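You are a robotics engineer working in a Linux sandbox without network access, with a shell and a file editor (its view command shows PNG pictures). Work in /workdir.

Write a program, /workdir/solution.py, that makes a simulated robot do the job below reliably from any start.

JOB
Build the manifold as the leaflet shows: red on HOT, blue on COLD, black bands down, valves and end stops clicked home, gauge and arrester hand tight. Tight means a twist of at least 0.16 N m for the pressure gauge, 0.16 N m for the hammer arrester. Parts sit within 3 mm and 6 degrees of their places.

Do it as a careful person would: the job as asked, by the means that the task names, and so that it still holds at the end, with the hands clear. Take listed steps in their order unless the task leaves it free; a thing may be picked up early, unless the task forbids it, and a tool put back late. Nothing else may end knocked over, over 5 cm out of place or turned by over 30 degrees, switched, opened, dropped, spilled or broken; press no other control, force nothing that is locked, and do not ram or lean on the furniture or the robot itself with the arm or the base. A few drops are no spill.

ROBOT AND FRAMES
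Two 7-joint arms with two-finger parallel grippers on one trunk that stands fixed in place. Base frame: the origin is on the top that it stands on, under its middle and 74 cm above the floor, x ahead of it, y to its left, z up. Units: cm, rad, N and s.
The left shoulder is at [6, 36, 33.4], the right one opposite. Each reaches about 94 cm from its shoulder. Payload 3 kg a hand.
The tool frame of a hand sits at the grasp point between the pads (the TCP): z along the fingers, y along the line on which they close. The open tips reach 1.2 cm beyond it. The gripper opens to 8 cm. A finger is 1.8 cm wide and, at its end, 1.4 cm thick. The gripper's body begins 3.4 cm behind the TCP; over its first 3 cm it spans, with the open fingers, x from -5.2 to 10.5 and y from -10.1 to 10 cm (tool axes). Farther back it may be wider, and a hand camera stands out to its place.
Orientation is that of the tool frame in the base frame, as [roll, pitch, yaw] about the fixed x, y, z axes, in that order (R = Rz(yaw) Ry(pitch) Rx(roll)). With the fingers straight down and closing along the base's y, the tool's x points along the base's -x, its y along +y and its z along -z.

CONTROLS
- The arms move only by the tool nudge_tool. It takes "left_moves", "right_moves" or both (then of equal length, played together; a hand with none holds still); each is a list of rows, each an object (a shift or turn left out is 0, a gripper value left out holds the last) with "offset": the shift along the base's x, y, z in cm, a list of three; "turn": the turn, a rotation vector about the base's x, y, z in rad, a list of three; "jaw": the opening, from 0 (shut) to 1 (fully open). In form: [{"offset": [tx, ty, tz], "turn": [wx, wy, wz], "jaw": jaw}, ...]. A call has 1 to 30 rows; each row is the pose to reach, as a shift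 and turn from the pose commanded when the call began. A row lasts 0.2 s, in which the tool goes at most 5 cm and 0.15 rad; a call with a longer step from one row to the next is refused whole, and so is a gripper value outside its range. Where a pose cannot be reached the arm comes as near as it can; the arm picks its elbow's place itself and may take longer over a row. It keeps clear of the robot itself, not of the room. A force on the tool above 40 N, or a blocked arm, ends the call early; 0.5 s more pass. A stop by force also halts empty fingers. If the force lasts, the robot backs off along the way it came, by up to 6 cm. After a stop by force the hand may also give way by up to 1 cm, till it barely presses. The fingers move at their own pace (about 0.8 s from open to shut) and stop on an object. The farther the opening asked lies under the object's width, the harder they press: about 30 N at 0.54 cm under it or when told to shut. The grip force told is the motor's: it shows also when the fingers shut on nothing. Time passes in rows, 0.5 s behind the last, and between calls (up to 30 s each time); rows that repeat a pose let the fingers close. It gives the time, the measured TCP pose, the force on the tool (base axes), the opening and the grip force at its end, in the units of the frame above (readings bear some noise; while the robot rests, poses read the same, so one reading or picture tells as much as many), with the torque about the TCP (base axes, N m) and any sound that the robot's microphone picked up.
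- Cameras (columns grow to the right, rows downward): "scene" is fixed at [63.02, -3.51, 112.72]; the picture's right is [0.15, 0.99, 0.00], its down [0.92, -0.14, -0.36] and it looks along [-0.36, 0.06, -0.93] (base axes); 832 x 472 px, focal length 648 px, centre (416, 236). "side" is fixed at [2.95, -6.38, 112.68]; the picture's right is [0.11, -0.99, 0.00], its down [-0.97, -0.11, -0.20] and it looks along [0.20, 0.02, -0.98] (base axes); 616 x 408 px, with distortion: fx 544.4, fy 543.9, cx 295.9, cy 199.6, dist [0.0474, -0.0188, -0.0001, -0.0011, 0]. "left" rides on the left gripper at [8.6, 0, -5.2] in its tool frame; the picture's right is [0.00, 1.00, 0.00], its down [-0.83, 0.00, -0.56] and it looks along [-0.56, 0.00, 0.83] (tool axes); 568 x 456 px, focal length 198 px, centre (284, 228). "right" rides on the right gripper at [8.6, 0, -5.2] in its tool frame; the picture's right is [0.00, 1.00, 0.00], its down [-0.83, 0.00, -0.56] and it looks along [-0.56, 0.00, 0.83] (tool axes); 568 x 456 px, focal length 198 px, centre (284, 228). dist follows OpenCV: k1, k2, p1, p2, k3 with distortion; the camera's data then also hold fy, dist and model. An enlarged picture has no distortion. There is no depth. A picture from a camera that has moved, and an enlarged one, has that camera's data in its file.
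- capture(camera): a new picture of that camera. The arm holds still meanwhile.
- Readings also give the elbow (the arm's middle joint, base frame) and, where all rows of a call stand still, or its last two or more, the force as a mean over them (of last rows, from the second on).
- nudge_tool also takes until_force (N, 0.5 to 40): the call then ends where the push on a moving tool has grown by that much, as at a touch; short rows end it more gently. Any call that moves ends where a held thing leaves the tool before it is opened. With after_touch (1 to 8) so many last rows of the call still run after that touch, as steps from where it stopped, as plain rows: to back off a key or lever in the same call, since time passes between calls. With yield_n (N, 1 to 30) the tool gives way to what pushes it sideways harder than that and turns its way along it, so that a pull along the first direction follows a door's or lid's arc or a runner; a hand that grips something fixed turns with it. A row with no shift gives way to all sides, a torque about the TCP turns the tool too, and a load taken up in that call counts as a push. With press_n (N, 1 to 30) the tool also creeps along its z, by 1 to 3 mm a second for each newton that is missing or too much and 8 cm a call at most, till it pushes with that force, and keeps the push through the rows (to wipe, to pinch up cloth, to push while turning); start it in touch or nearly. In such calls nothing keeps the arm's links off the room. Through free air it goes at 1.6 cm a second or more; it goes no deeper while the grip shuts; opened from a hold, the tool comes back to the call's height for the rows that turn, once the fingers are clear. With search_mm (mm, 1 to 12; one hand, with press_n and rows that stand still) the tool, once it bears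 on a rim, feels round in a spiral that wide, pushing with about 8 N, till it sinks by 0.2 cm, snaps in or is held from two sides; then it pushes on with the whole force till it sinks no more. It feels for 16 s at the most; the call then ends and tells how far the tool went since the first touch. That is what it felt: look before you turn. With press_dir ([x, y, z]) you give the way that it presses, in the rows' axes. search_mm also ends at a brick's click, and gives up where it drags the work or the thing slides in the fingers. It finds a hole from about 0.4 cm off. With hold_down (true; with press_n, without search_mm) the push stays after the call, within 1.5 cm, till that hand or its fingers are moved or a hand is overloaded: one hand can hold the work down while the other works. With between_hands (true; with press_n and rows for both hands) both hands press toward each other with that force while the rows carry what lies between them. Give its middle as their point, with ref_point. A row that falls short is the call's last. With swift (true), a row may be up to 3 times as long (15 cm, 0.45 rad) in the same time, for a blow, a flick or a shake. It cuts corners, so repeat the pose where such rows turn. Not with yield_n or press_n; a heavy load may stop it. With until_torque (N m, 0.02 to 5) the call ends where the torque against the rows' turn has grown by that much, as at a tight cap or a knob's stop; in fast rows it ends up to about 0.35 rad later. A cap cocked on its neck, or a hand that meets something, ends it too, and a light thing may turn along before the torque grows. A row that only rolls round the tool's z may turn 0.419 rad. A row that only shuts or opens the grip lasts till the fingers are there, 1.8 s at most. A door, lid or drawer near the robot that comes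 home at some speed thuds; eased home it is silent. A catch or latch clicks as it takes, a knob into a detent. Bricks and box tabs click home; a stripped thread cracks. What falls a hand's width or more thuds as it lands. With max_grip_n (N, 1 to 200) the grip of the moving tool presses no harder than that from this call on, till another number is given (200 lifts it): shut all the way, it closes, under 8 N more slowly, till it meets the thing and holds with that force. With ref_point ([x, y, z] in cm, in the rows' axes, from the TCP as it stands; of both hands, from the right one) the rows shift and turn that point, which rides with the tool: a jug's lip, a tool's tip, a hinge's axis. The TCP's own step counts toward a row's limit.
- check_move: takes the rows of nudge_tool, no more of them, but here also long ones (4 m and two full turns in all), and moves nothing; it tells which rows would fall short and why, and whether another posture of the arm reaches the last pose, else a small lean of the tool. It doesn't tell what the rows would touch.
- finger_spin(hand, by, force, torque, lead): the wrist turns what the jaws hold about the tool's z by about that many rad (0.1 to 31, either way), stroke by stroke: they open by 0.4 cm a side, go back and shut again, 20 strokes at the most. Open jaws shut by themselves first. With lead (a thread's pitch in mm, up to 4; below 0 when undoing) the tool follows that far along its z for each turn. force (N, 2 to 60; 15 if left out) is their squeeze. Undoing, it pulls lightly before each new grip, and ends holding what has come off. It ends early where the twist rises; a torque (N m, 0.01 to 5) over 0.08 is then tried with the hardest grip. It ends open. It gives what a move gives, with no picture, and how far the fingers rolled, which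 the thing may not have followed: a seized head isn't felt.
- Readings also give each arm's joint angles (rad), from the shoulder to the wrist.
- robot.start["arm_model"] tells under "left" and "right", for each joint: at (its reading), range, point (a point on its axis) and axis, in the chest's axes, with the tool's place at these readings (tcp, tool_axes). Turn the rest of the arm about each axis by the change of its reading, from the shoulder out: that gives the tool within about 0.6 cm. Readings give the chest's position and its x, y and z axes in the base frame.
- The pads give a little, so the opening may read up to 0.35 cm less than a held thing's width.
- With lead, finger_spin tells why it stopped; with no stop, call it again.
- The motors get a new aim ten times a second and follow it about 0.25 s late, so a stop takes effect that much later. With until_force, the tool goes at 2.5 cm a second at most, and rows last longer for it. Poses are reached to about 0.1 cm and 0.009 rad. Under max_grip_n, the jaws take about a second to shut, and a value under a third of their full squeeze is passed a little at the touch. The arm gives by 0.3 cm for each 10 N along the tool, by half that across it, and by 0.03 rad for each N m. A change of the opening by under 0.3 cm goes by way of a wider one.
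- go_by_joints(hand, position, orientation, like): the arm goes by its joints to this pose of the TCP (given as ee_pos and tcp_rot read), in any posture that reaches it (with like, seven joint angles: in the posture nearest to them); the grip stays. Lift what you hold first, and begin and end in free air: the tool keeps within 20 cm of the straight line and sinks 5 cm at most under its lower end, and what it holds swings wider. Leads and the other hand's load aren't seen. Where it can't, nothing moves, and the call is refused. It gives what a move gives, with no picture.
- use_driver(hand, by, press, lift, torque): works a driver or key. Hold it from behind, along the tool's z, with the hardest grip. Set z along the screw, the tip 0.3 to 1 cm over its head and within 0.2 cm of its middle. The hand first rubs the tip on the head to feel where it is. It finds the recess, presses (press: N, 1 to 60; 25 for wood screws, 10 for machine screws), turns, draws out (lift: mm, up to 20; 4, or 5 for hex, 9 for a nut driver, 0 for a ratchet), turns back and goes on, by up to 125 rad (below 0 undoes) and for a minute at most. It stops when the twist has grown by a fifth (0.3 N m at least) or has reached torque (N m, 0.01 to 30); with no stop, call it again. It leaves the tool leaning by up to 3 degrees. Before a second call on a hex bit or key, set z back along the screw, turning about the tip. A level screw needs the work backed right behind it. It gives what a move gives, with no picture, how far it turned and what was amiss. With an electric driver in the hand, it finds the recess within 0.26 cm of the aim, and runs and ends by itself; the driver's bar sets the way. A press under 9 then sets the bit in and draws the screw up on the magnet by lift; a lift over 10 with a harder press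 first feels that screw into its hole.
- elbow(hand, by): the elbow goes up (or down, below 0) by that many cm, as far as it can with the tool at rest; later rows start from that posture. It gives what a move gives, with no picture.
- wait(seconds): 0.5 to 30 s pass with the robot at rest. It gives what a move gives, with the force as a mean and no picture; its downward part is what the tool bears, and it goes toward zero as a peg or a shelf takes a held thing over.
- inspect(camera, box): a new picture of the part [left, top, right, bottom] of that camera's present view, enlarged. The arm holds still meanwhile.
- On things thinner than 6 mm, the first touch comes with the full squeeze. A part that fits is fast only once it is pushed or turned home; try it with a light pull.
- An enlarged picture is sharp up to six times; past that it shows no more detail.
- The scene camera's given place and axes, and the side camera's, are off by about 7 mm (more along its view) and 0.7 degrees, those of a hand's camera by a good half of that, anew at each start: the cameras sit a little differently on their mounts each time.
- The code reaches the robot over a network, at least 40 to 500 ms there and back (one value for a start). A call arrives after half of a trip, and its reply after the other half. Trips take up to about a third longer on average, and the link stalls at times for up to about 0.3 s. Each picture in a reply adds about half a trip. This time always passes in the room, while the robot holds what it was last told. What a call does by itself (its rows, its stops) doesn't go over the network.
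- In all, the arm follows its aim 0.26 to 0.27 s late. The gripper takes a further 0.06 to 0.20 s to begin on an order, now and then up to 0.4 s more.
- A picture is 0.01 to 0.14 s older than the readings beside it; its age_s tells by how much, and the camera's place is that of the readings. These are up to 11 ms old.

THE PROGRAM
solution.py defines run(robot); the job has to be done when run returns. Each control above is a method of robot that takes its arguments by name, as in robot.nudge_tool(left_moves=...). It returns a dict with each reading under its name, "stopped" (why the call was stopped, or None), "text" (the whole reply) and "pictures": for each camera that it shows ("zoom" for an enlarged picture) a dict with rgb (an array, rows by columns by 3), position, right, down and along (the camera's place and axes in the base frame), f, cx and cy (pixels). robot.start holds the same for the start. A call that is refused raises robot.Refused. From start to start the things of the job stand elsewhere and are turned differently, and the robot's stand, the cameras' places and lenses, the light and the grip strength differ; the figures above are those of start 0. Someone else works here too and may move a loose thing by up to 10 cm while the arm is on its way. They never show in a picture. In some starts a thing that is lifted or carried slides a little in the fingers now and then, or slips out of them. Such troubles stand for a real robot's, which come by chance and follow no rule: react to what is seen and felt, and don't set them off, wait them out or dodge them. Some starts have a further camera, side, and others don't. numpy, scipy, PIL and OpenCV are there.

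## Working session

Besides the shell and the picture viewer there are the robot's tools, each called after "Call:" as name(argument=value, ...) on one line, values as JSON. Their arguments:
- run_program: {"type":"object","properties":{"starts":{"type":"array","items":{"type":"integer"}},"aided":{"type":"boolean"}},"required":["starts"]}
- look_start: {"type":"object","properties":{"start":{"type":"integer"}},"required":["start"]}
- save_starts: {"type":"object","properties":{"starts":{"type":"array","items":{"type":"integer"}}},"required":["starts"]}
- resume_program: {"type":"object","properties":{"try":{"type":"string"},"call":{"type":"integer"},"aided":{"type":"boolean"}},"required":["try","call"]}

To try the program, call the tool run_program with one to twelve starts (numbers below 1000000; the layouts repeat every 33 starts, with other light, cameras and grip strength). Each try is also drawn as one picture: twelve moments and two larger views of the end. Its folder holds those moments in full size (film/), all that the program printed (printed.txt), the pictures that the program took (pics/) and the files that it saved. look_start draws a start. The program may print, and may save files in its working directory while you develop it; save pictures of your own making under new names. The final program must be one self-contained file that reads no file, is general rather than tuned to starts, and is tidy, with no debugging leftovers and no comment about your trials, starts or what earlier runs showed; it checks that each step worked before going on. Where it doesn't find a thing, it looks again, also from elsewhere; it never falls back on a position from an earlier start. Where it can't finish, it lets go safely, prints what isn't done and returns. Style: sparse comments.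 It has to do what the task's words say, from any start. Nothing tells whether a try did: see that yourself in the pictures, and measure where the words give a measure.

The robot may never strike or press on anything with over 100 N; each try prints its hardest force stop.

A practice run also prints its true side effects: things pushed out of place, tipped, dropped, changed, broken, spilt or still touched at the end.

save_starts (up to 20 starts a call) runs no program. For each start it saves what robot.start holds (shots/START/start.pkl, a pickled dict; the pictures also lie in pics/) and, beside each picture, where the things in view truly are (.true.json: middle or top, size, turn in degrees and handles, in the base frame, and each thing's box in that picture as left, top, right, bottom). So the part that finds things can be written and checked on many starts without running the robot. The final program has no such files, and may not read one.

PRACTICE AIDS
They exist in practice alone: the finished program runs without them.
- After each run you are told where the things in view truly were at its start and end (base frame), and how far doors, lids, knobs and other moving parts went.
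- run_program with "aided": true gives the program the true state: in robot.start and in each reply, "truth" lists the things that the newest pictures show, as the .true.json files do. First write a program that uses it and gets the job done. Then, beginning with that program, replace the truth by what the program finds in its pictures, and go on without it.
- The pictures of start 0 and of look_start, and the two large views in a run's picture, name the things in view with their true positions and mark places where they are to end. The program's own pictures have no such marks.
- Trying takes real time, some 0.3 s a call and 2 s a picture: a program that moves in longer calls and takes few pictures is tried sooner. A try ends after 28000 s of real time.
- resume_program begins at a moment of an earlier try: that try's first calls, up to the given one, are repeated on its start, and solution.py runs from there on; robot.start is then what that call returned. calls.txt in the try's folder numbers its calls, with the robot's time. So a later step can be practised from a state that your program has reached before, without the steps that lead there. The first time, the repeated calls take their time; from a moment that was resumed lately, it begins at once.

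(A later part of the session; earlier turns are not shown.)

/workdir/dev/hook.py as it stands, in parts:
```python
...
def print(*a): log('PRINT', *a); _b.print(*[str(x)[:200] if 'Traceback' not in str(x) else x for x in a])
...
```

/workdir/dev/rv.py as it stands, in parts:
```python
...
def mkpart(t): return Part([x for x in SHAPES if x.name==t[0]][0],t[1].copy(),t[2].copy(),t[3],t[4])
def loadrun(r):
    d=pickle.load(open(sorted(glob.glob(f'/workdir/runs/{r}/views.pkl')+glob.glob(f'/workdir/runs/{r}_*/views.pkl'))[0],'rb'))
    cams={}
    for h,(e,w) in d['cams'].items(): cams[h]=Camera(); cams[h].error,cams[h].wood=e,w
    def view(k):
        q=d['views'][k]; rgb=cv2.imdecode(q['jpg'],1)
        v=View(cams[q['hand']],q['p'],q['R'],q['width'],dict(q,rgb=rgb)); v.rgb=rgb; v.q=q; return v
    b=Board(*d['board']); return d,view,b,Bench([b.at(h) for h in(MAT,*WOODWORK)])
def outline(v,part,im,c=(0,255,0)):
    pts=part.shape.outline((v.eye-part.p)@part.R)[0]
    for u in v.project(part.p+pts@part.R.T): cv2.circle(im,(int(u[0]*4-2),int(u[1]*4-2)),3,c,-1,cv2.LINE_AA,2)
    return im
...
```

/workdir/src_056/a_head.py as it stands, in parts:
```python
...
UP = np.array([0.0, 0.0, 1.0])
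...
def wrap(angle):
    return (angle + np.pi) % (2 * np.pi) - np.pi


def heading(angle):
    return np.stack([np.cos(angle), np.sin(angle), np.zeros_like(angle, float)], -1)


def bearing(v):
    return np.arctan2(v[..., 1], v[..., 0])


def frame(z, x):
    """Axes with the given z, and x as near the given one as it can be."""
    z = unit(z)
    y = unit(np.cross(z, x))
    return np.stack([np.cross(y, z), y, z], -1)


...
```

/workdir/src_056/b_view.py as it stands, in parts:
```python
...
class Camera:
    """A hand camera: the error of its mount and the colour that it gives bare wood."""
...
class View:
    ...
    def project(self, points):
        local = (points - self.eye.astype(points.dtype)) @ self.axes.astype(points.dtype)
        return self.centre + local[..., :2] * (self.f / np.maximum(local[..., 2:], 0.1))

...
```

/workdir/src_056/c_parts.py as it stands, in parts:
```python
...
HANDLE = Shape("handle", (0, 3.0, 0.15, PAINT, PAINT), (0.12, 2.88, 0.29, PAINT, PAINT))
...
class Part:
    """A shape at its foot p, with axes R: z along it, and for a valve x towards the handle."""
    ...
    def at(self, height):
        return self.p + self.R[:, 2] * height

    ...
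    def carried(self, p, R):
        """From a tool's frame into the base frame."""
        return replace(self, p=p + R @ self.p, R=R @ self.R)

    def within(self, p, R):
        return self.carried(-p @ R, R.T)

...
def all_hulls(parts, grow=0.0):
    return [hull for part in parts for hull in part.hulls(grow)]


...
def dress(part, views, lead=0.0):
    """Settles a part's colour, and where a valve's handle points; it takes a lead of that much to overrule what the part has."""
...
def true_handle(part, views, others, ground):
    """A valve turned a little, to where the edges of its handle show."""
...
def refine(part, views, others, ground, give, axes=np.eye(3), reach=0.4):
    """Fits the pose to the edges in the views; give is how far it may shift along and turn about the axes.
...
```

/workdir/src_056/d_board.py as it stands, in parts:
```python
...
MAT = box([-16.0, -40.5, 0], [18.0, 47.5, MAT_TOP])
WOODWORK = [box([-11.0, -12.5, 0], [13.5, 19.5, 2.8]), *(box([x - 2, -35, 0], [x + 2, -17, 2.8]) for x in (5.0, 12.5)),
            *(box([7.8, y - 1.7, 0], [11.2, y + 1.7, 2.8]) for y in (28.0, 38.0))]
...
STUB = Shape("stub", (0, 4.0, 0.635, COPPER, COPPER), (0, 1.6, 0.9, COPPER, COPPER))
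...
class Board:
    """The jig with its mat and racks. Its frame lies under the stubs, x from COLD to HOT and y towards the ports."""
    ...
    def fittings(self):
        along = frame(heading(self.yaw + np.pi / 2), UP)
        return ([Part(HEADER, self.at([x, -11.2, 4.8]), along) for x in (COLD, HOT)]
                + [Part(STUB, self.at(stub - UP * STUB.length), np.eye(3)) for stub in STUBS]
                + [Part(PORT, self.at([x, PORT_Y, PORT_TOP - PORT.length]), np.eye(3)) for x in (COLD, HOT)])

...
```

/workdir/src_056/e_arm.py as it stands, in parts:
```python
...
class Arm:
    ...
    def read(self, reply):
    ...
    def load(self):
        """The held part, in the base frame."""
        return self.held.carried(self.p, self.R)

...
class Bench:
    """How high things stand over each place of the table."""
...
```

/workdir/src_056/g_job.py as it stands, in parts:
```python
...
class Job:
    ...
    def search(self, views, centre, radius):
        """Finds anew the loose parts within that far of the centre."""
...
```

```bash
cd /workdir && sed -n 625,722p solution.py; sed -n 752,892p solution.py; sed -n 1045,1135p solution.py; cat dev/lib.py dev/ed.py mk.sh
```

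```text
PORT = Shape("port", (0, 2.5, 1.15, BRASS, BRASS))
MARKS = ([(x, y, 5.8, COPPER) for x in (COLD, HOT) for y in (-10, -8.5, -5.5, -2, 2, 3.5, 5, 9)]
         + [(x, y, 5.8, BRASS) for x in (COLD, HOT) for y in (14.5, 17.5, 18.5)]
         + [(x + dx, y, 5.5, colour) for x, colour in ((COLD, BLUE), (HOT, RED)) for dx in (-1.4, 1.4) for y in (-3.8, 11.2)]
         + [(x, y, 2.8, colour) for colour, x in LABELS.items() for y in (0.6, 2.5, 4.5, 6.4)])


@dataclass
class Board:
    """The jig with its mat and racks. Its frame lies under the stubs, x from COLD to HOT and y towards the ports."""
    p: np.ndarray
    yaw: float

    def at(self, local):
        return self.p + np.asarray(local, float) @ turn(UP * self.yaw).T

    def fittings(self):
        along = frame(heading(self.yaw + np.pi / 2), UP)
        return ([Part(HEADER, self.at([x, -11.2, 4.8]), along) for x in (COLD, HOT)]
                + [Part(STUB, self.at(stub - UP * STUB.length), np.eye(3)) for stub in STUBS]
                + [Part(PORT, self.at([x, PORT_Y, PORT_TOP - PORT.length]), np.eye(3)) for x in (COLD, HOT)])

    def hulls(self):
        """Everything on it that has a part's colour."""
        labels = [self.at(box([x - 1.3, -0.2, 2.7], [x + 1.3, 7.2, 2.8])) for x in LABELS.values()]
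        return labels + all_hulls(self.fittings(), 0.2)


def find_board(view):
    """A first guess from the pipes, clips and labels in one wide view, or None."""
    marks = np.array(MARKS)
    colours = marks[:, 3].astype(int)
    image = np.concatenate([view.materials(rows)[..., :WHITE] for rows in np.array_split(view.rgb, 12)])
    centre, yaw = view.eye * [1, 1, 0], 0.0
    for reach, step, swing in ((36, 1.5, np.pi), (2, 0.25, 0.15)):
        blurred = cv2.GaussianBlur(image, (0, 0), 2.5 * step)
        places = plane(centre - reach, centre + reach, step, 0).reshape(-1, 1, 3)
        best = -1
        for angle in yaw + np.arange(-swing, swing, step / 15):
            uv = view.project(np.float32(places + marks[:, :3] @ turn(UP * angle).T))
            u, v = view.cells(uv)
            scores = (blurred[v, u, colours] * view.shows(uv)).mean(1)
            if scores.max() > best:
                best, centre, yaw = scores.max(), places[scores.argmax(), 0], angle
    return Board(centre, yaw) if best > 0.45 else None


def stub_centre(view, guess, reach):
    """Where the picture shows the grey disc on top of a stub, or None."""
    step = 0.06
    grid = plane(guess - reach - 1, guess + reach + 1, step, guess[2])
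    rgb, seen = view.pixels(grid), view.sees(grid)
    grey = seen * ramp(np.linalg.norm(chroma(rgb) - view.camera.wood + [0.14, 0.23], axis=-1) + 0.2 * rgb[..., 1] / view.light, 0.42, 0.27)
    score = cv2.filter2D(grey, -1, ring(0, 0.4, step)) - cv2.filter2D(np.maximum(grey, ~seen), -1, ring(0.68, 0.95, step))
    score[np.linalg.norm(grid - guess, axis=-1) > reach] = 0
    if score.max() < 0.72:
        return None
    centre = first = grid.reshape(-1, 3)[score.argmax()]
    spokes = heading(np.linspace(0, 2 * np.pi, 40, endpoint=False))
    radii = np.linspace(0.25, 0.8, 23)
    for _ in range(3):
        rise = np.diff(view.pixels(centre + spokes[:, None] * radii[:, None]) @ [1, 0, -1], axis=1)
        weight = np.maximum(rise - 0.5 * rise.max(1, keepdims=True), 0) + 1e-9
        edge = weight @ (radii[1:] + radii[:-1]) / 2 / weight.sum(1)
        fit = least_squares(lambda c: spokes[:, :2] @ c[:2] + c[2] - edge, [0, 0, 0.55], loss="cauchy", f_scale=0.03)
        centre = centre + [fit.x[0], fit.x[1], 0]
    return view.project(centre) if np.median(np.abs(fit.fun)) < 0.035 and np.linalg.norm(centre - first) < 0.22 else None


def calibrate(views, board):
    """Fits the board and the cameras' mounts to the stubs in the views; tells whether that worked."""
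    cameras = list(dict.fromkeys(view.camera for view in views))
    strip = board.at(plane((-2, -6), (2, 12), 0.3, 2.8))
    for camera in cameras:
        camera.wood = np.median(np.concatenate([chroma(v.pixels(strip))[v.sees(strip)] for v in views if v.camera is camera]), 0)
    for reach in (1.5, 0.6, 0.3):
        found = [(view, stub, stub_centre(view, board.at(stub), reach)) for view in views for stub in STUBS]
        found = [entry for entry in found if entry[2] is not None]
        if min(sum(view.camera is camera for view, _, _ in found) for camera in cameras) < 14:
            return False

        def misfit(x):
            moved, errors = Board(np.r_[x[:2], 0], x[2]), x[3:].reshape(-1, 6)
            lens = {view: view.camera.place(view.p, view.R, errors[cameras.index(view.camera)]) for view in views}
            out = []
            for view, stub, uv in found:
                local = (moved.at(stub) - lens[view][0]) @ lens[view][1]
                out.append(view.centre + view.f * local[:2] / local[2] - uv)
            return np.r_[np.ravel(out), np.ravel(errors * [0.2, 0.2, 0.2, 10, 10, 10])]

        fit = least_squares(misfit, np.r_[board.p[:2], board.yaw, np.ravel([c.error for c in cameras])], loss="cauchy", f_scale=0.4)
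        board.p, board.yaw = np.r_[fit.x[:2], 0], fit.x[2]
        for camera, error in zip(cameras, fit.x[3:].reshape(-1, 6)):
            camera.error = error
        for view in views:
            view.settle()
    return np.median(np.abs(fit.fun)) < 0.35

FOOT = [2.6, 3.3, 4.3, 6, 9, 11, 14], [8.27, 10.18, 10.25, 9.88, 9.82, 8.37, 8.29]
TRUNK = [radius * heading(np.arange(16) * np.pi / 8) + [-1.5, 0, height] for radius, height in ((3, 120), (7, 12))]
STANDOFF, BERTHS, SLIDE = 8.0, (17, 22, 27), 2.2
GENTLE, FULL = 13, 200  # a part in its thread chatters in a hard grip
WRIST = np.array([[r * np.cos(a), y, r * np.sin(a)] for y, r in zip(range(-12, 13, 3), [4, 5] + [5.6] * 5 + [5, 4]) for a in np.arange(12) * np.pi / 6])


class Setback(Exception):
    """Something went wrong that a new look at that place and a new try may mend."""

    def __init__(self, what, place=None):
        super().__init__(what)
        self.place = place


class Stuck(Exception):
    """The job cannot be finished."""


class Arm:
    def __init__(self, robot, name):
        self.robot, self.name, self.camera = robot, name, Camera()
        self.shoulder = np.add(robot.start["chest position"], robot.start["arm_model"][name]["point"][1])
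        self.side, self.neighbour = np.sign(self.shoulder[1]), self.shoulder * [1, -1, 1]
        self.rest = self.shoulder + [39, 14 * self.side, 11]
        self.held, self.heard, self.zero, self.bumps = None, "", np.zeros(3), []
        self.read(robot.start)

    def read(self, reply):
        self.p = np.array(reply[f"{self.name}_ee_pos"], float)
        self.R = Rot.from_euler("xyz", reply[f"{self.name}_tcp_rot"]).as_matrix()
        self.force = np.array(reply.get(f"{self.name}_mean force", reply[f"{self.name}_contact_force"]), float)
        self.moment = np.array(reply[f"{self.name}_moment"], float)
        self.width, self.stopped = reply[f"{self.name}_width"], str(reply.get("stopped") or "")
        self.joints = np.array(reply[f"{self.name}_joint angles"])
        self.heard += str(reply.get("heard", ""))

    def rows(self, poses):
        rows, last = [], np.zeros(3)
        for p, R in poses:
            short = rotvec(R @ self.R.T)
            last = min(short, short - 2 * np.pi * unit(short), key=lambda way: np.linalg.norm(way - last))
            rows.append({"offset": (p - self.p).tolist(), "turn": last.tolist()})
        return rows

    def move(self, p=None, R=None, pace=4.0, rest=0, opening=None, **options):
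        """One straight leg, reckoned from the measured pose; tells whether it ran to its end."""
        p, R = self.p if p is None else p, self.R if R is None else R
        shift, roll = p - self.p, rotvec(R @ self.R.T)
        count = int(max(np.linalg.norm(shift) / pace, np.linalg.norm(roll) / 0.14)) + 1
        if count + rest > 30:
            return (self.move(self.p + shift / 2, turn(roll / 2) @ self.R, pace, 0, opening, **options)
                    and self.move(p, R, pace, rest, opening, **options))
        shares = np.minimum(np.arange(1, count + rest + 1) / count, 1)
        rows = self.rows((self.p + share * shift, turn(share * roll) @ self.R) for share in shares)
        if opening is not None:
            rows = [dict(row, jaw=float(np.clip(opening / 8, 0, 1))) for row in rows]
        self.read(self.robot.nudge_tool(**{f"{self.name}_moves": rows}, **options))
        if self.held and (self.width < breadth(self.held) - 0.6 or "left the tool" in self.stopped):
            lost, self.held = self.load, None
            raise Setback(f"the {lost.shape.name} slipped out of the fingers", lost.middle)
        return not self.stopped

    def home_in(self, p, R, tolerance=0.04):
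        for _ in range(6):
            there = np.linalg.norm(self.p - p) < tolerance and np.linalg.norm(rotvec(R @ self.R.T)) < tolerance / 5
            if there or np.linalg.norm(self.force) > 6:
                break
            self.move(p, R, pace=1.0, rest=2)

    def lower(self, p, R, above, below):
        """Goes down with care, squares up that far above the pose and goes on to below it; tells whether it met nothing."""
        self.zero = self.force
        if self.move(p + UP * above, R, pace=0.5, until_force=3):
            self.home_in(p + UP * above, R)
            self.zero = self.force
            self.move(p - UP * below, R, pace=0.15, rest=2, until_force=3)
        return not self.stopped

    def press(self, force, p=None, R=None, rest=4, **options):
        self.move(p, R, rest=rest, press_n=force, press_dir=[0, 0, -1], **options)

    def unload(self):
        for _ in range(8):
            push = self.force - self.zero
            if np.linalg.norm(push) < 1.2:
                break
            self.move(self.p + np.clip(push * [0.015, 0.015, 0.025], -0.4, 0.4), rest=2)

    def is_caught(self, travel=0.34):
        """Whether the held part withstands a light pull within that much travel."""
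        self.unload()
        rise = 0.0
        while rise < travel - 0.01 and (self.zero - self.force)[2] < 5:
            self.move(self.p + UP * 0.17, rest=2)
            rise += 0.17
        pull = (self.zero - self.force)[2]
        self.move(self.p - UP * rise, rest=2)
        return pull >= 5

    def jaws(self, opening):
        self.move(opening=opening, rest=2)

    def squeeze(self, force):
        self.move(opening=0, rest=2, max_grip_n=force)

    @property
    def load(self):
        """The held part, in the base frame."""
        return self.held.carried(self.p, self.R)

    @property
    def contortion(self):
        return max(abs(self.joints[2]), abs(self.joints[4]) / 2)

    def unwind(self, p):
        """Back to the elbow-up posture, with the tool at this point."""
        like = [-self.side * bearing(p - self.shoulder), 0, 0, 2.1, 0, 1.1, 0]
        try:
            self.read(self.robot.go_by_joints(hand=self.name, position=p.tolist(), orientation=Rot.from_matrix(self.R).as_euler("xyz").tolist(), like=like))
        except self.robot.Refused as refusal:
            print(f"The {self.name} arm keeps its posture: {refusal}")

    def can_follow(self, poses):
        return f"{self.name} hand would fall short" not in self.robot.check_move(**{f"{self.name}_moves": self.rows(poses)})

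    def look(self, point=None, half=None):
        """A picture from the hand; with a point, enlarged to that far around it."""
        eye, axes = self.camera.place(self.p, self.R)
        if point is None:
            picture = self.robot.capture(camera=self.name)["pictures"][self.name]
        else:
            whole = self.robot.start["pictures"][self.name]
            size, local = np.array(whole["rgb"].shape[1::-1]), (point - eye) @ axes
            reach = size / size[1] * np.clip(1.15 * half * whole["f"] / local[2], size[1] / 12, size[1] / 2 - 1)
            centre = np.clip(size / 2 + whole["f"] * local[:2] / local[2], reach, size - reach)
            corners = np.r_[centre - reach, centre + reach].astype(int).tolist()
            picture = self.robot.inspect(camera=self.name, box=corners)["pictures"]["zoom"]
        return View(self.camera, self.p, self.R, self.width, picture)

    def wrist(self, p, R):

@dataclass(frozen=True)
class Grip:
    """How a shape is held: the tool's height on it, the stretch fit for the pads, its width there,
    the tilt that it rights itself from, the height of a shoulder that the pads must stay over, and its slope when lying."""
    height: float
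    stretch: tuple
    width: float
    tilt: float = 0.0
    shoulder: float = -9.0
    sag: float = 0.0


GRIPS = {GAUGE: Grip(4.3, (3.1, 5.3), 4.95), ARRESTER: Grip(7.5, (2.6, 9.2), 2.75), VALVE: Grip(5.4, (4.2, 5.75), 2.36, 0.24, 4.15, 0.12),
         RISER: Grip(5.9, (0.1, 7.7), 1.25), STOP: Grip(1.45, (0.3, 2.3), 2.25, 0.33, 0.25)}
FLATS = Grip(4.75, (2.2, 4.1), 2.6)  # a valve by its hexagon, to turn it in its seat
YAWS, LEANS = np.arange(72) * np.pi / 36, np.arange(-7, 8) * 0.15
DIRECT, STAND_UP, LAY_DOWN, SHIFT = range(4)
SPARE, FIRM = 1.3, 0.5


@dataclass(eq=False)
class Grasp:
    cost: float
    arm: Arm
    part: Part
    p: np.ndarray
    R: np.ndarray
    opening: float
    scope: float = 1.0


def sweep_costs(arm, bench, p, R, widths):
    """Infinite where the hand cannot go in along its fingers to these poses, and dearer where it is a close thing."""
    cost, points = arm.strain(p, R), hand_points(*widths)
    for back in (0, 0.7, 1.5, 3, 5, STANDOFF, 12):
        free = np.isfinite(cost)
        there = (p - back * R[:, :, 2])[free], R[free]
        cost[free] += np.where(np.minimum(bench.room(points, *there), arm.wrist_room(bench, *there)) > 0.12, 0, np.inf)
    free = np.isfinite(cost)
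    margin = np.min([arm.margin(points, p[free] - back * R[free, :, 2], R[free]) for back in np.arange(6) * 0.4], 0)
    cost[free] += 1.5 * ramp(-bench.room(points, p[free], R[free], wide=True), -0.6, 1.0) + margin_costs(margin)
    return cost


def margin_costs(margin):
    return np.where(margin > -0.25, 15 * ramp(-margin, -0.15, 0.1), np.inf)


def viewpoints(arm, target, bench, eyes, count):
    """Tool poses that look down on the target, each from as new a side as can be; eyes gathers the camera's places."""
    x, y, z, yaw, lean = every(np.arange(-16, 17, 4), np.arange(-16, 17, 4), max(target[2], 12) + np.array([12, 16]), YAWS[::4], [0, 0.45])
    p, R = target * [1, 1, 0] + np.stack([x, y, z], -1), tool(yaw, lean)
    eye = p + R @ LENS_PLACE
    sight = np.einsum("ni,nij->nj", unit(target - eye), R @ LENS_AXES)
    cost = 4 * arm.strain(p, R) + 9 * ramp(-p[:, 0], -20, -10) + 8 * np.hypot(sight[:, 0], sight[:, 1] + 0.3) + 0.1 * np.linalg.norm(target - eye, axis=1)
    points, order = hand_points(8.0)[::3], np.argsort(cost)[:500]
    p, R, eye, cost = p[order], R[order], eye[order], cost[order]
    cost[(np.minimum(bench.room(points, p, R, wide=True), arm.margin(points, p, R)) < 2) | (arm.wrist_room(bench, p, R) < 2)] = np.inf
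    for _ in range(count):
        crowding = sum(np.exp(-((eye - other) ** 2).sum(1) / 200) for other in eyes)
        k = np.argmin(cost + 5 * crowding + 0.15 * np.linalg.norm(rotvec(R @ arm.R.T), axis=1))
        if np.isfinite(cost[k]):
            eyes.append(eye[k])
            cost += 10 * (np.linalg.norm(eye - eye[k], axis=1) < 6)
            yield p[k], R[k]


def upright_lean(axis):
    """The tool's lean at which a part with this axis (in the tool's frame) stands upright."""
    return np.arctan2(np.copysign(np.hypot(axis[..., 0], axis[..., 1]), axis[..., 0]), -axis[..., 2])


def endwise(hold):
    return abs(hold.R[1, 2]) > 0.7


def breadth(hold):
    """How far apart the pads stand on a part that lies so in the tool's frame."""
    return hold.shape.length if endwise(hold) else GRIPS[hold.shape].width


def squared(hold):
    """The part as the closing pads set it: midway between them and square to them."""
    axis = unit(hold.R[:, 2] * ([0, 1, 0] if endwise(hold) else [1, 0, 1]))
    return replace(hold, p=hold.middle * [1, 0, 1] - axis * hold.shape.length / 2, R=swing(hold.R[:, 2], axis) @ hold.R)


def seat_costs(arm, goal, bench):
    """What it costs to put a part in its place, by the tool's lean and its yaw from the goal's x axis."""
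    lean, yaw = every(LEANS, YAWS)
import glob,pickle,time,sys,os
for _f in sorted(glob.glob('/workdir/src/[a-y]_*.py')): exec(compile(open(_f).read(),_f,'exec'))
np.set_printoptions(precision=3,suppress=True,linewidth=170)
def load(s,cal=True):
    d=pickle.load(open(glob.glob(f'/workdir/runs/02[01]_start{s}/survey.pkl')[0],'rb'))
    cams={h:Camera() for h in('left','right')}; c=None
    if cal:
        c=pickle.load(open(f'/workdir/dev/cal{s}.pkl','rb'))
        for h in cams: cams[h].error,cams[h].wood=c[h]
    vs=[]
    for q in d['views']:
        v=View(cams[q['hand']],q['p'],q['R'],8,q); v.tag=q['tag']; v.hand=q['hand']; vs.append(v)
    return d,cams,vs,(Board(c['board'][0]*[1,1,0],c['board'][1]) if cal else None)
ST=[0,1,3,4,6,8,11,12,14,18,19,21,22,23]
def draw(v,hulls,im=None,c=(0,255,0)):
    im=v.rgb.copy() if im is None else im
    cs,_=cv2.findContours(v.cover(hulls).astype(np.uint8),cv2.RETR_LIST,cv2.CHAIN_APPROX_NONE); cv2.drawContours(im,cs,-1,c,1)
    return im
def sheet(ims,cols=3,scale=1):
    ims=[cv2.resize(i,(int(568*scale),int(456*scale)),interpolation=cv2.INTER_AREA) for i in ims]; ims+=[ims[0]*0]*(-len(ims)%cols)
    cv2.imwrite('/workdir/v/a.png',np.vstack([np.hstack(ims[i:i+cols]) for i in range(0,len(ims),cols)])[:,:,::-1])
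class FakeRobot:
    start=pickle.load(open('/workdir/shots/0/start.pkl','rb'))
def parts_of(s): return [Part([x for x in SHAPES if x.name==n][0],p,R,c,m) for n,p,R,c,m in pickle.load(open(f'/workdir/dev/parts{s}.pkl','rb'))]
def yl(R): return round(float(wrap(bearing(R[:,1])-np.pi/2)),2),round(float(np.arcsin(R[2,0])),2)
class Ed:
    def __init__(s,name):
        import glob
        s.p=glob.glob(f'/workdir/src/{name}*.py')[0]; s.s=open(s.p).read()
    def __call__(s,a,b,n=1):
        assert s.s.count(a)>=1,('MISSING',a)
        assert n==0 or s.s.count(a)==n,('COUNT',s.s.count(a),a)
        s.s=s.s.replace(a,b); open(s.p,'w').write(s.s)
    def between(s,a,b,new):
        i=s.s.index(a); j=s.s.index(b,i+len(a)) if b else len(s.s)
        s.s=s.s[:i]+new+s.s[j:]; open(s.p,'w').write(s.s)
#!/bin/sh
cd /workdir; cat src/[a-y]_*.py dev/hook.py "$@" > solution.py; python3 -c "import solution" 
```

```bash
cd /workdir && cat dev/t_hdl2.py dev/rv.py; ls runs/*/views.pkl | wc -l; ls runs/*/views.pkl | cut -c6-8 | uniq -c; grep -h "inspect.*valve" runs/045_start2/log.txt runs/054_start339/log.txt | cut -c1-170; nproc; free -g | head -2
```

```text
exec(open('/workdir/dev/rv.py').read())
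data=pickle.load(open('/workdir/dev/hdl.pkl','rb'))
def scores(part,views,mask,others=()):
    rolls = part.R @ turn(np.outer(np.arange(0, 2 * np.pi, 0.01), UP)); points = part.p + HANDLE_POINTS @ rolls.transpose(0, 2, 1)
    num=den=0
    for v in views:
        w=v.trust(part.middle)*v.sees(points)*(1-sample(v.cover(mask).view(np.uint8),v.project(points)))
        num=num+w*v.colours(points)[...,part.colour]; den=den+w
    g=lambda x:ndi.gaussian_filter1d(x.mean(1),8,mode='wrap')
    return rolls,g(num),g(den)
def pick(part,rolls,s): return replace(part,R=rolls[s.argmax()])
def v_old(p,vs,o): r,n,d=scores(p,vs,[]); return pick(p,r,n)
def v_mask(p,vs,o): r,n,d=scores(p,vs,p.hulls(.15)[2:3]); return pick(p,r,n)
def v_norm(p,vs,o): r,n,d=scores(p,vs,p.hulls(.15)[2:3]); return pick(p,r,n/(d+.3))
def v_two(p,vs,o):
    r,n,d=scores(p,vs,p.hulls(.15)[2:3]); k=n.argmax(); r,n,d=scores(p,vs,[]); a=np.abs(wrap((np.arange(len(n))-k)*.01)); return pick(p,r,n*(a<.8))
V=[v_old,v_mask,v_norm,v_two]; errs=[]; last=None
for n,k,t,yaw,oth in data[int(sys.argv[1])::1] if 0 else data:
    if n!=last: d,view,b,ground=loadrun(n); last=n; cache_={}
    if k not in cache_: cache_={k:[view(j) for j in (k-2,k-1,k)]}
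    vs=cache_[k]; p=mkpart(t); near=[q for q in [mkpart(x) for x in oth]+b.fittings() if np.linalg.norm((q.middle-p.middle)[:2])<20]
    o=all_hulls([q for q in near if q.shape is not STUB],.1); row=[]
    for f in V:
        c=f(p,vs,o); row+=[np.degrees(wrap(bearing(x.R[:,0])-yaw)) for x in (c,true_handle(c,vs,o,ground))]
    errs.append(row)
E_=np.array(errs); pickle.dump(E_,open('/tmp/e.pkl','wb'))
for i,f in enumerate(V):
    for j in (0,1): e=E_[:,2*i+j]; print(f.__name__,j,'mean %.1f'%e.mean(),np.percentile(abs(e),[50,90,97,100]).round(1))
exec(open('/workdir/dev/lib.py').read())
def mkpart(t): return Part([x for x in SHAPES if x.name==t[0]][0],t[1].copy(),t[2].copy(),t[3],t[4])
def loadrun(r):
    d=pickle.load(open(sorted(glob.glob(f'/workdir/runs/{r}/views.pkl')+glob.glob(f'/workdir/runs/{r}_*/views.pkl'))[0],'rb'))
    cams={}
    for h,(e,w) in d['cams'].items(): cams[h]=Camera(); cams[h].error,cams[h].wood=e,w
    def view(k):
        q=d['views'][k]; rgb=cv2.imdecode(q['jpg'],1)
        v=View(cams[q['hand']],q['p'],q['R'],q['width'],dict(q,rgb=rgb)); v.rgb=rgb; v.q=q; return v
    b=Board(*d['board']); return d,view,b,Bench([b.at(h) for h in(MAT,*WOODWORK)])
def outline(v,part,im,c=(0,255,0)):
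    pts=part.shape.outline((v.eye-part.p)@part.R)[0]
    for u in v.project(part.p+pts@part.R.T): cv2.circle(im,(int(u[0]*4-2),int(u[1]*4-2)),3,c,-1,cv2.LINE_AA,2)
    return im
if __name__=='__main__' and sys.argv[0].endswith('rv.py'):
    d,view,b,ground=loadrun(sys.argv[1]); ims=[]
    for k in sys.argv[4:]:
        v=view(int(k)); im=v.rgb.copy()
        for n in v.q['notes']: outline(v,mkpart(n[1]),im)
        cv2.putText(im,k,(5,25),0,.8,(255,255,0),2); ims.append(im)
    sheet(ims,int(sys.argv[2]),float(sys.argv[3]))
141
      1 024
      1 025
      1 027
     11 028
     11 029
     11 033
      2 036
     12 037
      6 038
      6 039
      4 040
     12 041
     12 045
      3 046
     12 047
     12 048
     12 051
     12 054
[413 839] inspect v48 valve 1 on HOT True d -0.00,-0.05,0.04 r 1.14,0.00,1.21 m0.78 | T -0.03,-0.08,0.12 y-87 t1
[413 839] inspect v48 valve 2 on HOT True d 0.06,0.01,-0.05 r -0.61,1.81,3.19 m0.78 | T 0.06,0.02,0.02 y-85 t2
[413 839] inspect v48 valve 3 on HOT True d 0.01,0.03,0.02 r 0.22,0.63,1.49 m0.83 | T 0.04,0.01,0.02 y-89 t1
[575 1052] inspect v63 valve 1 on COLD True d 0.02,-0.01,0.02 r 0.18,1.26,-2.36 m0.77 | T 0.01,0.01,0.03 y-91 t1
[575 1052] inspect v63 valve 2 on COLD True d 0.01,-0.01,0.03 r 0.03,-0.07,1.67 m0.82 | T -0.04,0.00,0.03 y-91 t0
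[575 1052] inspect v63 valve 3 on COLD True d -0.02,0.04,0.06 r -0.92,-0.70,-0.77 m0.81 | T -0.09,0.00,0.03 y-89 t1
2
               total        used        free      shared  buff/cache   available
Mem:               3           0           3           0           0           3
```

```bash
cd /workdir && python3 - <<'E'
import glob,re,numpy as np
for run in ('037','041','045','046','047','051','054'):
    rows=[]
    for f in sorted(glob.glob(f'runs/{run}_*/log.txt')):
        for l in open(f):
            m=re.search(r'inspect v(\d+) valve (\d) on (\w+) (\w+) d \S+ r (\S+) m\S+ \| T \S+ y(-?\d+)',l)
            if m: rows.append((f.split('/')[1],int(m[2]),m[3],float(m[5].split(',')[2]),int(m[6])+90))
    if rows:
        e=np.array([r[3]-r[4] for r in rows]); t=np.array([r[4] for r in rows])
        print(run,len(rows),'meas err mean %.2f sd %.2f max %.1f'%(e.mean(),e.std(),np.abs(e).max()),'true sd %.2f'%t.std(), [(r[0][4:],r[1],r[2],r[3],r[4]) for r in rows if abs(r[4])>=4 or abs(r[3]-r[4])>2])
E
```

```text
037 77 meas err mean -0.37 sd 1.35 max 5.0 true sd 2.73 [('start10', 3, 'HOT', -0.03, 3), ('start17', 3, 'COLD', 2.58, -1), ('start20', 1, 'HOT', -1.7, 1), ('start20', 2, 'HOT', 0.67, 4), ('start20', 3, 'HOT', -0.66, 3), ('start20', 1, 'COLD', 0.55, 3), ('start20', 3, 'COLD', -1.61, 1), ('start21', 2, 'COLD', 4.01, -1), ('start7', 3, 'COLD', -0.12, 2), ('start8', 1, 'HOT', 6.34, 7), ('start8', 2, 'HOT', 11.33, 12), ('start8', 2, 'HOT', 8.84, 11), ('start8', 2, 'HOT', 8.83, 9), ('start8', 2, 'HOT', 8.7, 9), ('start9', 3, 'COLD', 2.46, 0)]
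041 97 meas err mean -0.69 sd 1.22 max 4.6 true sd 32.85 [('start10', 1, 'COLD', 1.6, -1), ('start17', 1, 'COLD', 1.04, -1), ('start18', 3, 'COLD', 158.37, 161), ('start18', 2, 'COLD', -1.22, 1), ('start18', 3, 'COLD', 129.75, 133), ('start18', 3, 'COLD', 89.36, 93), ('start18', 3, 'COLD', 49.35, 54), ('start23', 3, 'HOT', 12.47, 12), ('start24', 2, 'COLD', -1.02, 1), ('start26', 2, 'HOT', -1.5, 1), ('start26', 3, 'HOT', 161.69, 164), ('start26', 2, 'HOT', -1.33, 1), ('start26', 3, 'HOT', 131.8, 134), ('start26', 3, 'HOT', 95.92, 98), ('start26', 2, 'HOT', -1.16, 1), ('start26', 3, 'HOT', 55.27, 58), ('start28', 1, 'COLD', -3.73, -4), ('start31', 2, 'COLD', -2.08, 0), ('start31', 2, 'COLD', -2.33, 0)]
045 111 meas err mean 0.09 sd 5.20 max 37.7 true sd 4.32 [('start0', 1, 'COLD', -20.67, 0), ('start0', 3, 'COLD', 4.31, 2), ('start0', 1, 'COLD', -19.7, 18), ('start0', 1, 'COLD', 36.66, 36), ('start1', 2, 'COLD', 12.43, -2), ('start1', 3, 'COLD', 5.07, 1), ('start18', 2, 'HOT', -7.39, -7), ('start2', 2, 'HOT', 3.19, 5), ('start2', 2, 'COLD', 1.67, -1), ('start21', 2, 'COLD', 5.18, -1), ('start23', 2, 'COLD', 7.15, 1), ('start23', 3, 'COLD', 4.64, 1), ('start26', 1, 'HOT', -3.01, -1), ('start26', 2, 'COLD', 13.57, -1), ('start28', 2, 'COLD', 2.23, 0), ('start28', 3, 'COLD', 5.35, 0), ('start31', 2, 'COLD', 18.14, -2), ('start31', 3, 'COLD', 4.64, 0), ('start4', 2, 'COLD', 7.74, -1), ('start5', 2, 'HOT', 8.98, 10), ('start5', 2, 'HOT', 8.21, 9), ('start5', 2, 'HOT', 4.0, 5), ('start5', 3, 'HOT', -3.09, -1)]
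046 18 meas err mean 0.40 sd 0.60 max 1.6 true sd 10.43 [('start15', 1, 'HOT', 14.04, 13), ('start15', 2, 'HOT', -10.21, -10), ('start15', 3, 'HOT', 20.53, 21), ('start16', 1, 'HOT', 9.77, 10), ('start16', 2, 'HOT', -9.09, -10), ('start16', 3, 'HOT', 21.63, 20), ('start25', 1, 'HOT', 12.73, 12), ('start25', 2, 'HOT', -14.41, -15), ('start25', 3, 'HOT', 22.76, 22)]
047 91 meas err mean -0.60 sd 1.23 max 3.6 true sd 5.56 [('start36', 1, 'HOT', 4.47, 4), ('start36', 2, 'HOT', -5.0, -4), ('start36', 3, 'HOT', 5.62, 5), ('start36', 1, 'HOT', -3.88, -4), ('start36', 1, 'HOT', -2.49, -4), ('start39', 3, 'COLD', 3.62, 0), ('start46', 1, 'HOT', -1.2, 2), ('start46', 2, 'HOT', -1.0, 2), ('start46', 2, 'COLD', 0.43, 3), ('start47', 2, 'HOT', -2.35, 0), ('start47', 3, 'COLD', 2.37, 4), ('start52', 2, 'HOT', -2.17, 0), ('start52', 3, 'HOT', -51.37, -50), ('start52', 3, 'HOT', 2.3, 5), ('start52', 3, 'COLD', 4.42, 4), ('start52', 1, 'COLD', -1.04, 1), ('start52', 2, 'COLD', -2.44, 0), ('start53', 1, 'HOT', -0.53, 2), ('start53', 2, 'HOT', -2.25, 0), ('start53', 3, 'COLD', -0.38, 2), ('start61', 1, 'HOT', -1.06, 1), ('start87', 2, 'COLD', -1.28, 1), ('start89', 3, 'HOT', 7.42, 7)]
051 71 meas err mean -1.93 sd 11.97 max 101.8 true sd 9.15 [('start341', 1, 'HOT', 3.48, 4), ('start341', 1, 'COLD', 3.09, 0), ('start355', 1, 'COLD', -2.61, 0), ('start355', 3, 'COLD', -48.77, -47), ('start355', 2, 'COLD', -0.48, 2), ('start355', 3, 'COLD', -1.85, 1), ('start356', 3, 'HOT', -103.76, -2), ('start356', 3, 'HOT', 60.96, 60), ('start360', 1, 'HOT', -4.16, -4), ('start360', 1, 'HOT', -4.16, -4)]
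054 3 meas err mean -0.40 sd 1.07 max 1.6 true sd 0.47 []
```

```bash
cd /workdir && cat dev/t_hdl.py; cat > dev/t_h5.py <<'E'
exec(open('/workdir/dev/rv.py').read())
import re
data=[]
for f in sorted(glob.glob('runs/0[345]*/log.txt')):
    n=f.split('/')[1]
    if n[:3] not in('037','041','045','046','047','051') or not os.path.exists(f'runs/{n}/views.pkl'): continue
    L=[m for l in open(f) if (m:=re.search(r'inspect v(\d+) valve (\d) on (\w+) (\w+) d \S+ r (\S+) m\S+ \| T \S+ y(-?\d+)',l))]
    if not L: continue
    d,view,b,ground=loadrun(n); known={}
    last=0
    for k in sorted({int(m[1]) for m in L}):
        for q in d['views'][last:k+1]:
            for t in q['notes']:
                if t[0]=='seat': known[(t[1][0],)+tuple(np.round((t[1][1][:2]-b.p[:2])/[4.8,7]).astype(int))]=t[1]
        last=k; items=[]
        for m in L:
            if int(m[1])==k:
                key=('valve',1 if m[3]=='HOT' else -1,2-int(m[2]))
                if key in known: items.append((m[2]+m[3],known[key],np.radians(int(m[6])-90),[v for kk,v in known.items() if kk!=key]))
        data.append(dict(n=n,k=k,views=d['views'][k-2:k+1],cams=d['cams'],board=d['board'],items=items))
pickle.dump(data,open('dev/hdl5.pkl','wb')); print(len(data),sum(len(x['items']) for x in data))
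E
python3 dev/t_h5.py; ls -la dev/hdl5.pkl
```

```text
exec(open('/workdir/dev/rv.py').read())
import re
data=[]
for f in sorted(glob.glob('/workdir/runs/045_*/log.txt')+glob.glob('/workdir/runs/041_*/log.txt')):
    n=f.split('/')[-2]; d,view,b,ground=loadrun(n); by={}
    for l in open(f):
        m=re.search(r'inspect v(\d+) (valve.*?) (True|False) d (\S+) r (\S+) m(\S+)(?: \| T (\S+) y(\S+) t(\d+))?',l)
        if m: by.setdefault(int(m[1]),[]).append(m[8])
    placed={}
    for k,ts in by.items():
        parts=[mkpart(x[1]) for x in d['views'][k]['notes'] if x[0]=='seat']
        if len(parts)!=len(ts): continue
        for p in parts: placed[tuple(np.round((p.p[:2]-b.p[:2])/[4.8,7]))]=p
        th=[mkpart(x[1]) for q in d['views'] for x in q['notes'] if x[0]=='seat' and x[1][0] in('gauge','arrester')][-2:]
        for p,t in zip(parts,ts):
            if t: data.append((n,k,_pk(p) if 0 else (p.shape.name,p.p,p.R,p.colour,p.match),np.radians(int(t)-90),[(q.shape.name,q.p,q.R,q.colour,0) for q in [*placed.values(),*th] if q is not p]))
pickle.dump(data,open('/workdir/dev/hdl.pkl','wb')); print(len(data))
157 465
-rw-r--r-- 1 agent agent 42526625 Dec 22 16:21 dev/hdl5.pkl
```

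```bash
cd /workdir && cat > dev/h5.py <<'E'
exec(open('/workdir/dev/rv.py').read())
DATA=pickle.load(open('/workdir/dev/hdl5.pkl','rb'))
def cases(sel=slice(None)):
    lastn=None
    for x in DATA[sel]:
        cams={}
        for h,(e,w) in x['cams'].items(): cams[h]=Camera(); cams[h].error,cams[h].wood=e,w
        vs=[]
        for q in x['views']:
            rgb=cv2.imdecode(q['jpg'],1); v=View(cams[q['hand']],q['p'],q['R'],q['width'],dict(q,rgb=rgb)); v.rgb=rgb; v.q=q; vs.append(v)
        if x['n']!=lastn: b=Board(*x['board']); ground=Bench([b.at(h) for h in(MAT,*WOODWORK)]); lastn=x['n']
        for name,t,yaw,oth in x['items']:
            p=mkpart(t); near=[q for q in [mkpart(y) for y in oth]+b.fittings() if np.linalg.norm((q.middle-p.middle)[:2])<20]
            yield x['n'],name,len(x['items']),p,yaw,vs,all_hulls([q for q in near if q.shape is not STUB],.1),ground
E
cat > dev/t_h6.py <<'E'
exec(open('/workdir/dev/h5.py').read())
rows=[];ims=[]
for n,name,cnt,p,yaw,vs,o,g in cases():
    T=replace(p,R=frame(p.R[:,2],heading(yaw)))
    guess = Part(HANDLE, np.array([2.2, -1.5, 3.1]), frame([0, 1, 0], UP)).carried(T.p, T.R)
    h=refine(guess,vs,o,g,(0.15,0.3,0.1,0.01,0.01,0.15),T.R,0.3).within(T.p,T.R)
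    cur=true_handle(dress(p,vs),vs,o,g)
    e=np.degrees(wrap(bearing(cur.R[:,0])-yaw))
    rows.append([cnt,name[1:]=='HOT',int(name[0]),*h.middle,np.degrees(bearing(h.middle)),np.degrees(bearing(h.R[:,2]))-90,h.match,e,np.degrees(wrap(yaw-np.pi)),int(n[:3])])
    if abs(e)>2.3 and len(ims)<24:
        print(n,name,cnt,np.array(rows[-1][3:]))
        for v in vs:
            u=v.project(T.at(3.1)+T.R[:,0]*1.2); r=3.2*v.f/np.linalg.norm(v.eye-T.middle); s=150/r
            im=cv2.warpAffine(v.rgb,np.float32([[s,0,150-s*(u[0]-.5)],[0,s,150-s*(u[1]-.5)]]),(300,300),flags=cv2.INTER_CUBIC)
            for part in (guess,T):
                pts=part.shape.outline((v.eye-part.p)@part.R)[0]
                for w in (v.project(part.p+pts@part.R.T)-u)*s+150: cv2.circle(im,(int(w[0]),int(w[1])),1,(0,255,0),-1)
            cv2.putText(im,'%s %.1f'%(name,e),(3,16),0,.55,(255,255,0),2); ims.append(im)
A=np.array(rows,float); np.save('/tmp/h6.npy',A)
cv2.imwrite('/tmp/h6.png',np.vstack([np.hstack(ims[i:i+6]) for i in range(0,24,6)])[:,:,::-1])
for c in (1,3):
  for hot in (0,1):
    for k in (1,2,3):
        B=A[(A[:,0]==c)&(A[:,1]==hot)&(A[:,2]==k)][:,3:10]
        if len(B): print(c,hot,k,len(B),np.median(B,0),1.48*np.median(abs(B-np.median(B,0)),0))
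E
time python3 dev/t_h6.py
```

```text
037_start17 3COLD 3 [ 2.164  0.088  3.124  2.323  5.208  0.719  3.826 -1.    37.   ]
037_start9 3COLD 3 [ 2.192  0.06   3.116  1.574  3.67   0.617  2.688  0.    37.   ]
041_start10 1COLD 3 [ 2.253  0.097  3.081  2.457  1.772  0.5    2.776 -1.    41.   ]
041_start18 1COLD 3 [ 2.27   0.071  3.129  1.797  4.111  0.42   2.535  1.    41.   ]
041_start18 3COLD 3 [ 2.328 -0.098  3.153 -2.41  -1.361  0.514 -2.575 93.    41.   ]
041_start18 1COLD 3 [ 2.137  0.088  3.119  2.349  0.485  0.686  2.36   1.    41.   ]
041_start18 3COLD 3 [ 2.321 -0.048  3.135 -1.173 -9.012  0.644 -3.593 54.    41.   ]
045_start0 1COLD 3 [ 2.196  0.062  3.103  1.613  4.32   0.695  2.312  0.    45.   ]
1 0 2 1 [ 2.224 -0.021  3.104 -0.531 -2.063  0.641 -1.381] [0. 0. 0. 0. 0. 0. 0.]
1 1 1 2 [ 2.264  0.025  3.114  0.632 -0.403  0.815  0.282] [0.008 0.01  0.027 0.258 0.758 0.152 0.077]
3 0 1 72 [2.257 0.022 3.106 0.556 1.855 0.635 0.772] [0.029 0.028 0.024 0.732 1.227 0.093 0.765]
3 0 2 72 [ 2.272 -0.016  3.121 -0.405  0.573  0.589 -0.13 ] [0.034 0.031 0.032 0.803 1.268 0.098 0.721]
3 0 3 72 [2.259 0.003 3.138 0.084 0.786 0.67  0.215] [0.054 0.042 0.03  1.083 1.368 0.089 1.116]
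3 1 1 78 [ 2.245 -0.012  3.12  -0.304  0.651  0.631 -0.136] [0.036 0.024 0.023 0.603 1.476 0.095 0.697]
3 1 2 78 [ 2.214 -0.016  3.116 -0.403 -0.224  0.662 -0.432] [0.045 0.024 0.02  0.62  1.425 0.086 0.552]
3 1 3 78 [ 2.216  0.02   3.126  0.528 -0.291  0.654  0.388] [0.049 0.03  0.019 0.775 0.993 0.089 0.723]
real	0m41.520s
user	0m41.233s
sys	0m0.315s
```

View /tmp/h6.png

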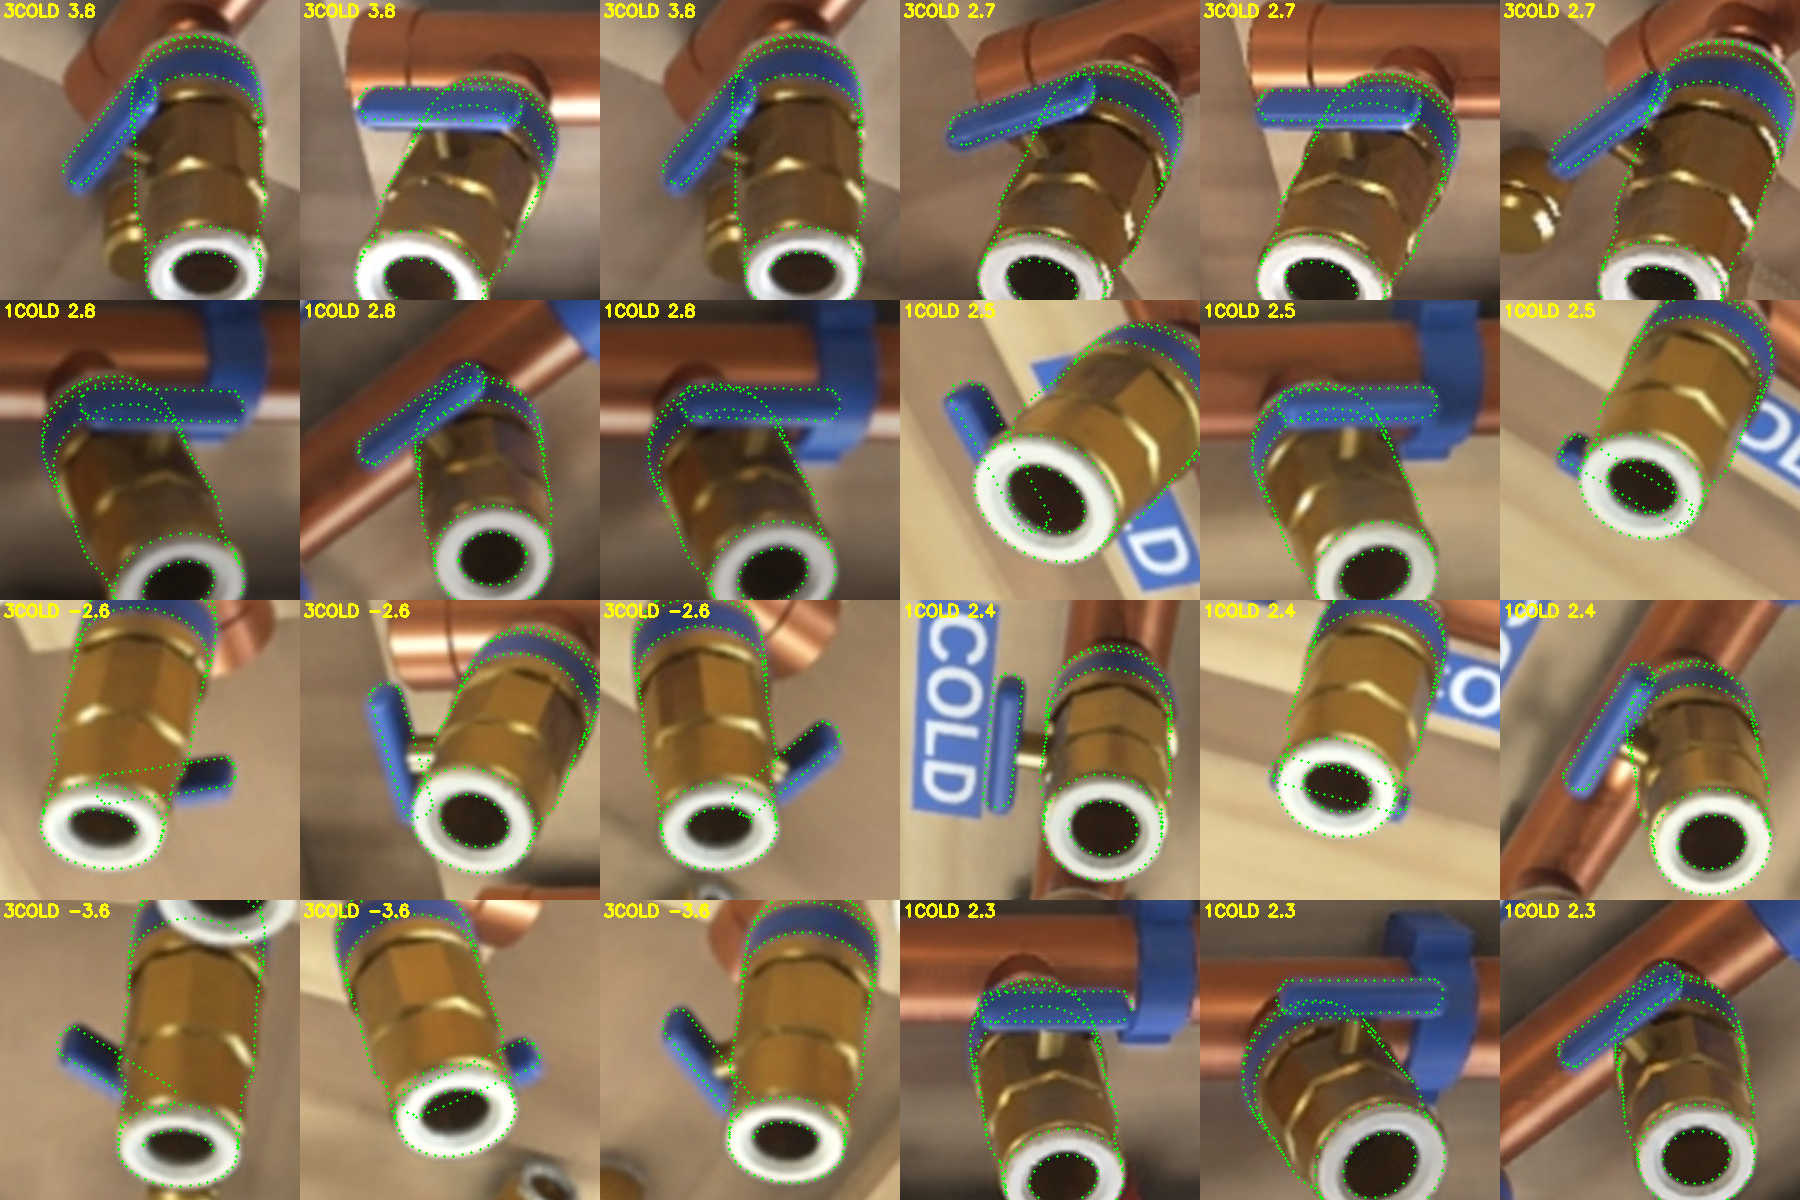

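```bash
cd /workdir && cat > dev/t_h7.py <<'E'
import glob,cv2,numpy as np,os,json,sys
run,x,y=sys.argv[1],float(sys.argv[2]),float(sys.argv[3])
def proj(j,P):
    d=np.atleast_2d(P)-j['position']; z=np.maximum(d@j['along'],.1)
    return np.c_[j['cx']+j['f']*(d@j['right'])/z, j['cy']+j['f']*(d@j['down'])/z]
ims=[]
for f in sorted(glob.glob(f'runs/{run}/pics/*zoom.png'),key=lambda f:int(os.path.basename(f).split('_')[0])):
    j=json.load(open(f[:-4]+'.json')); c=np.array([x-2.2,y,10.8]); u=proj(j,c)[0]
    if not(30<u[0]<538 and 30<u[1]<426) or int(os.path.basename(f).split('_')[0])<int(sys.argv[4]): continue
    X,Y=np.meshgrid(np.linspace(2.2,-3.8,240),np.linspace(3,-3,240),indexing='ij')
    uv=proj(j,np.c_[X.ravel()+x,Y.ravel()+y,np.full(X.size,10.8)]).reshape(240,240,2).astype(np.float32)
    im=cv2.remap(cv2.imread(f),uv[...,0],uv[...,1],cv2.INTER_CUBIC)
    cv2.line(im,(0,205),(240,205),(0,255,0),1)
    cv2.putText(im,os.path.basename(f).split('_')[0],(2,16),0,.55,(0,255,255),2); ims.append(im)
ims=ims[:32]; ims+=[ims[0]*0]*(-len(ims)%8)
cv2.imwrite('/tmp/h7.png',np.vstack([np.hstack(ims[i:i+8]) for i in range(0,len(ims),8)]))
E
python3 dev/t_h7.py 057_start1000 37.3 -1.4 280
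```

```text
(no output)
```

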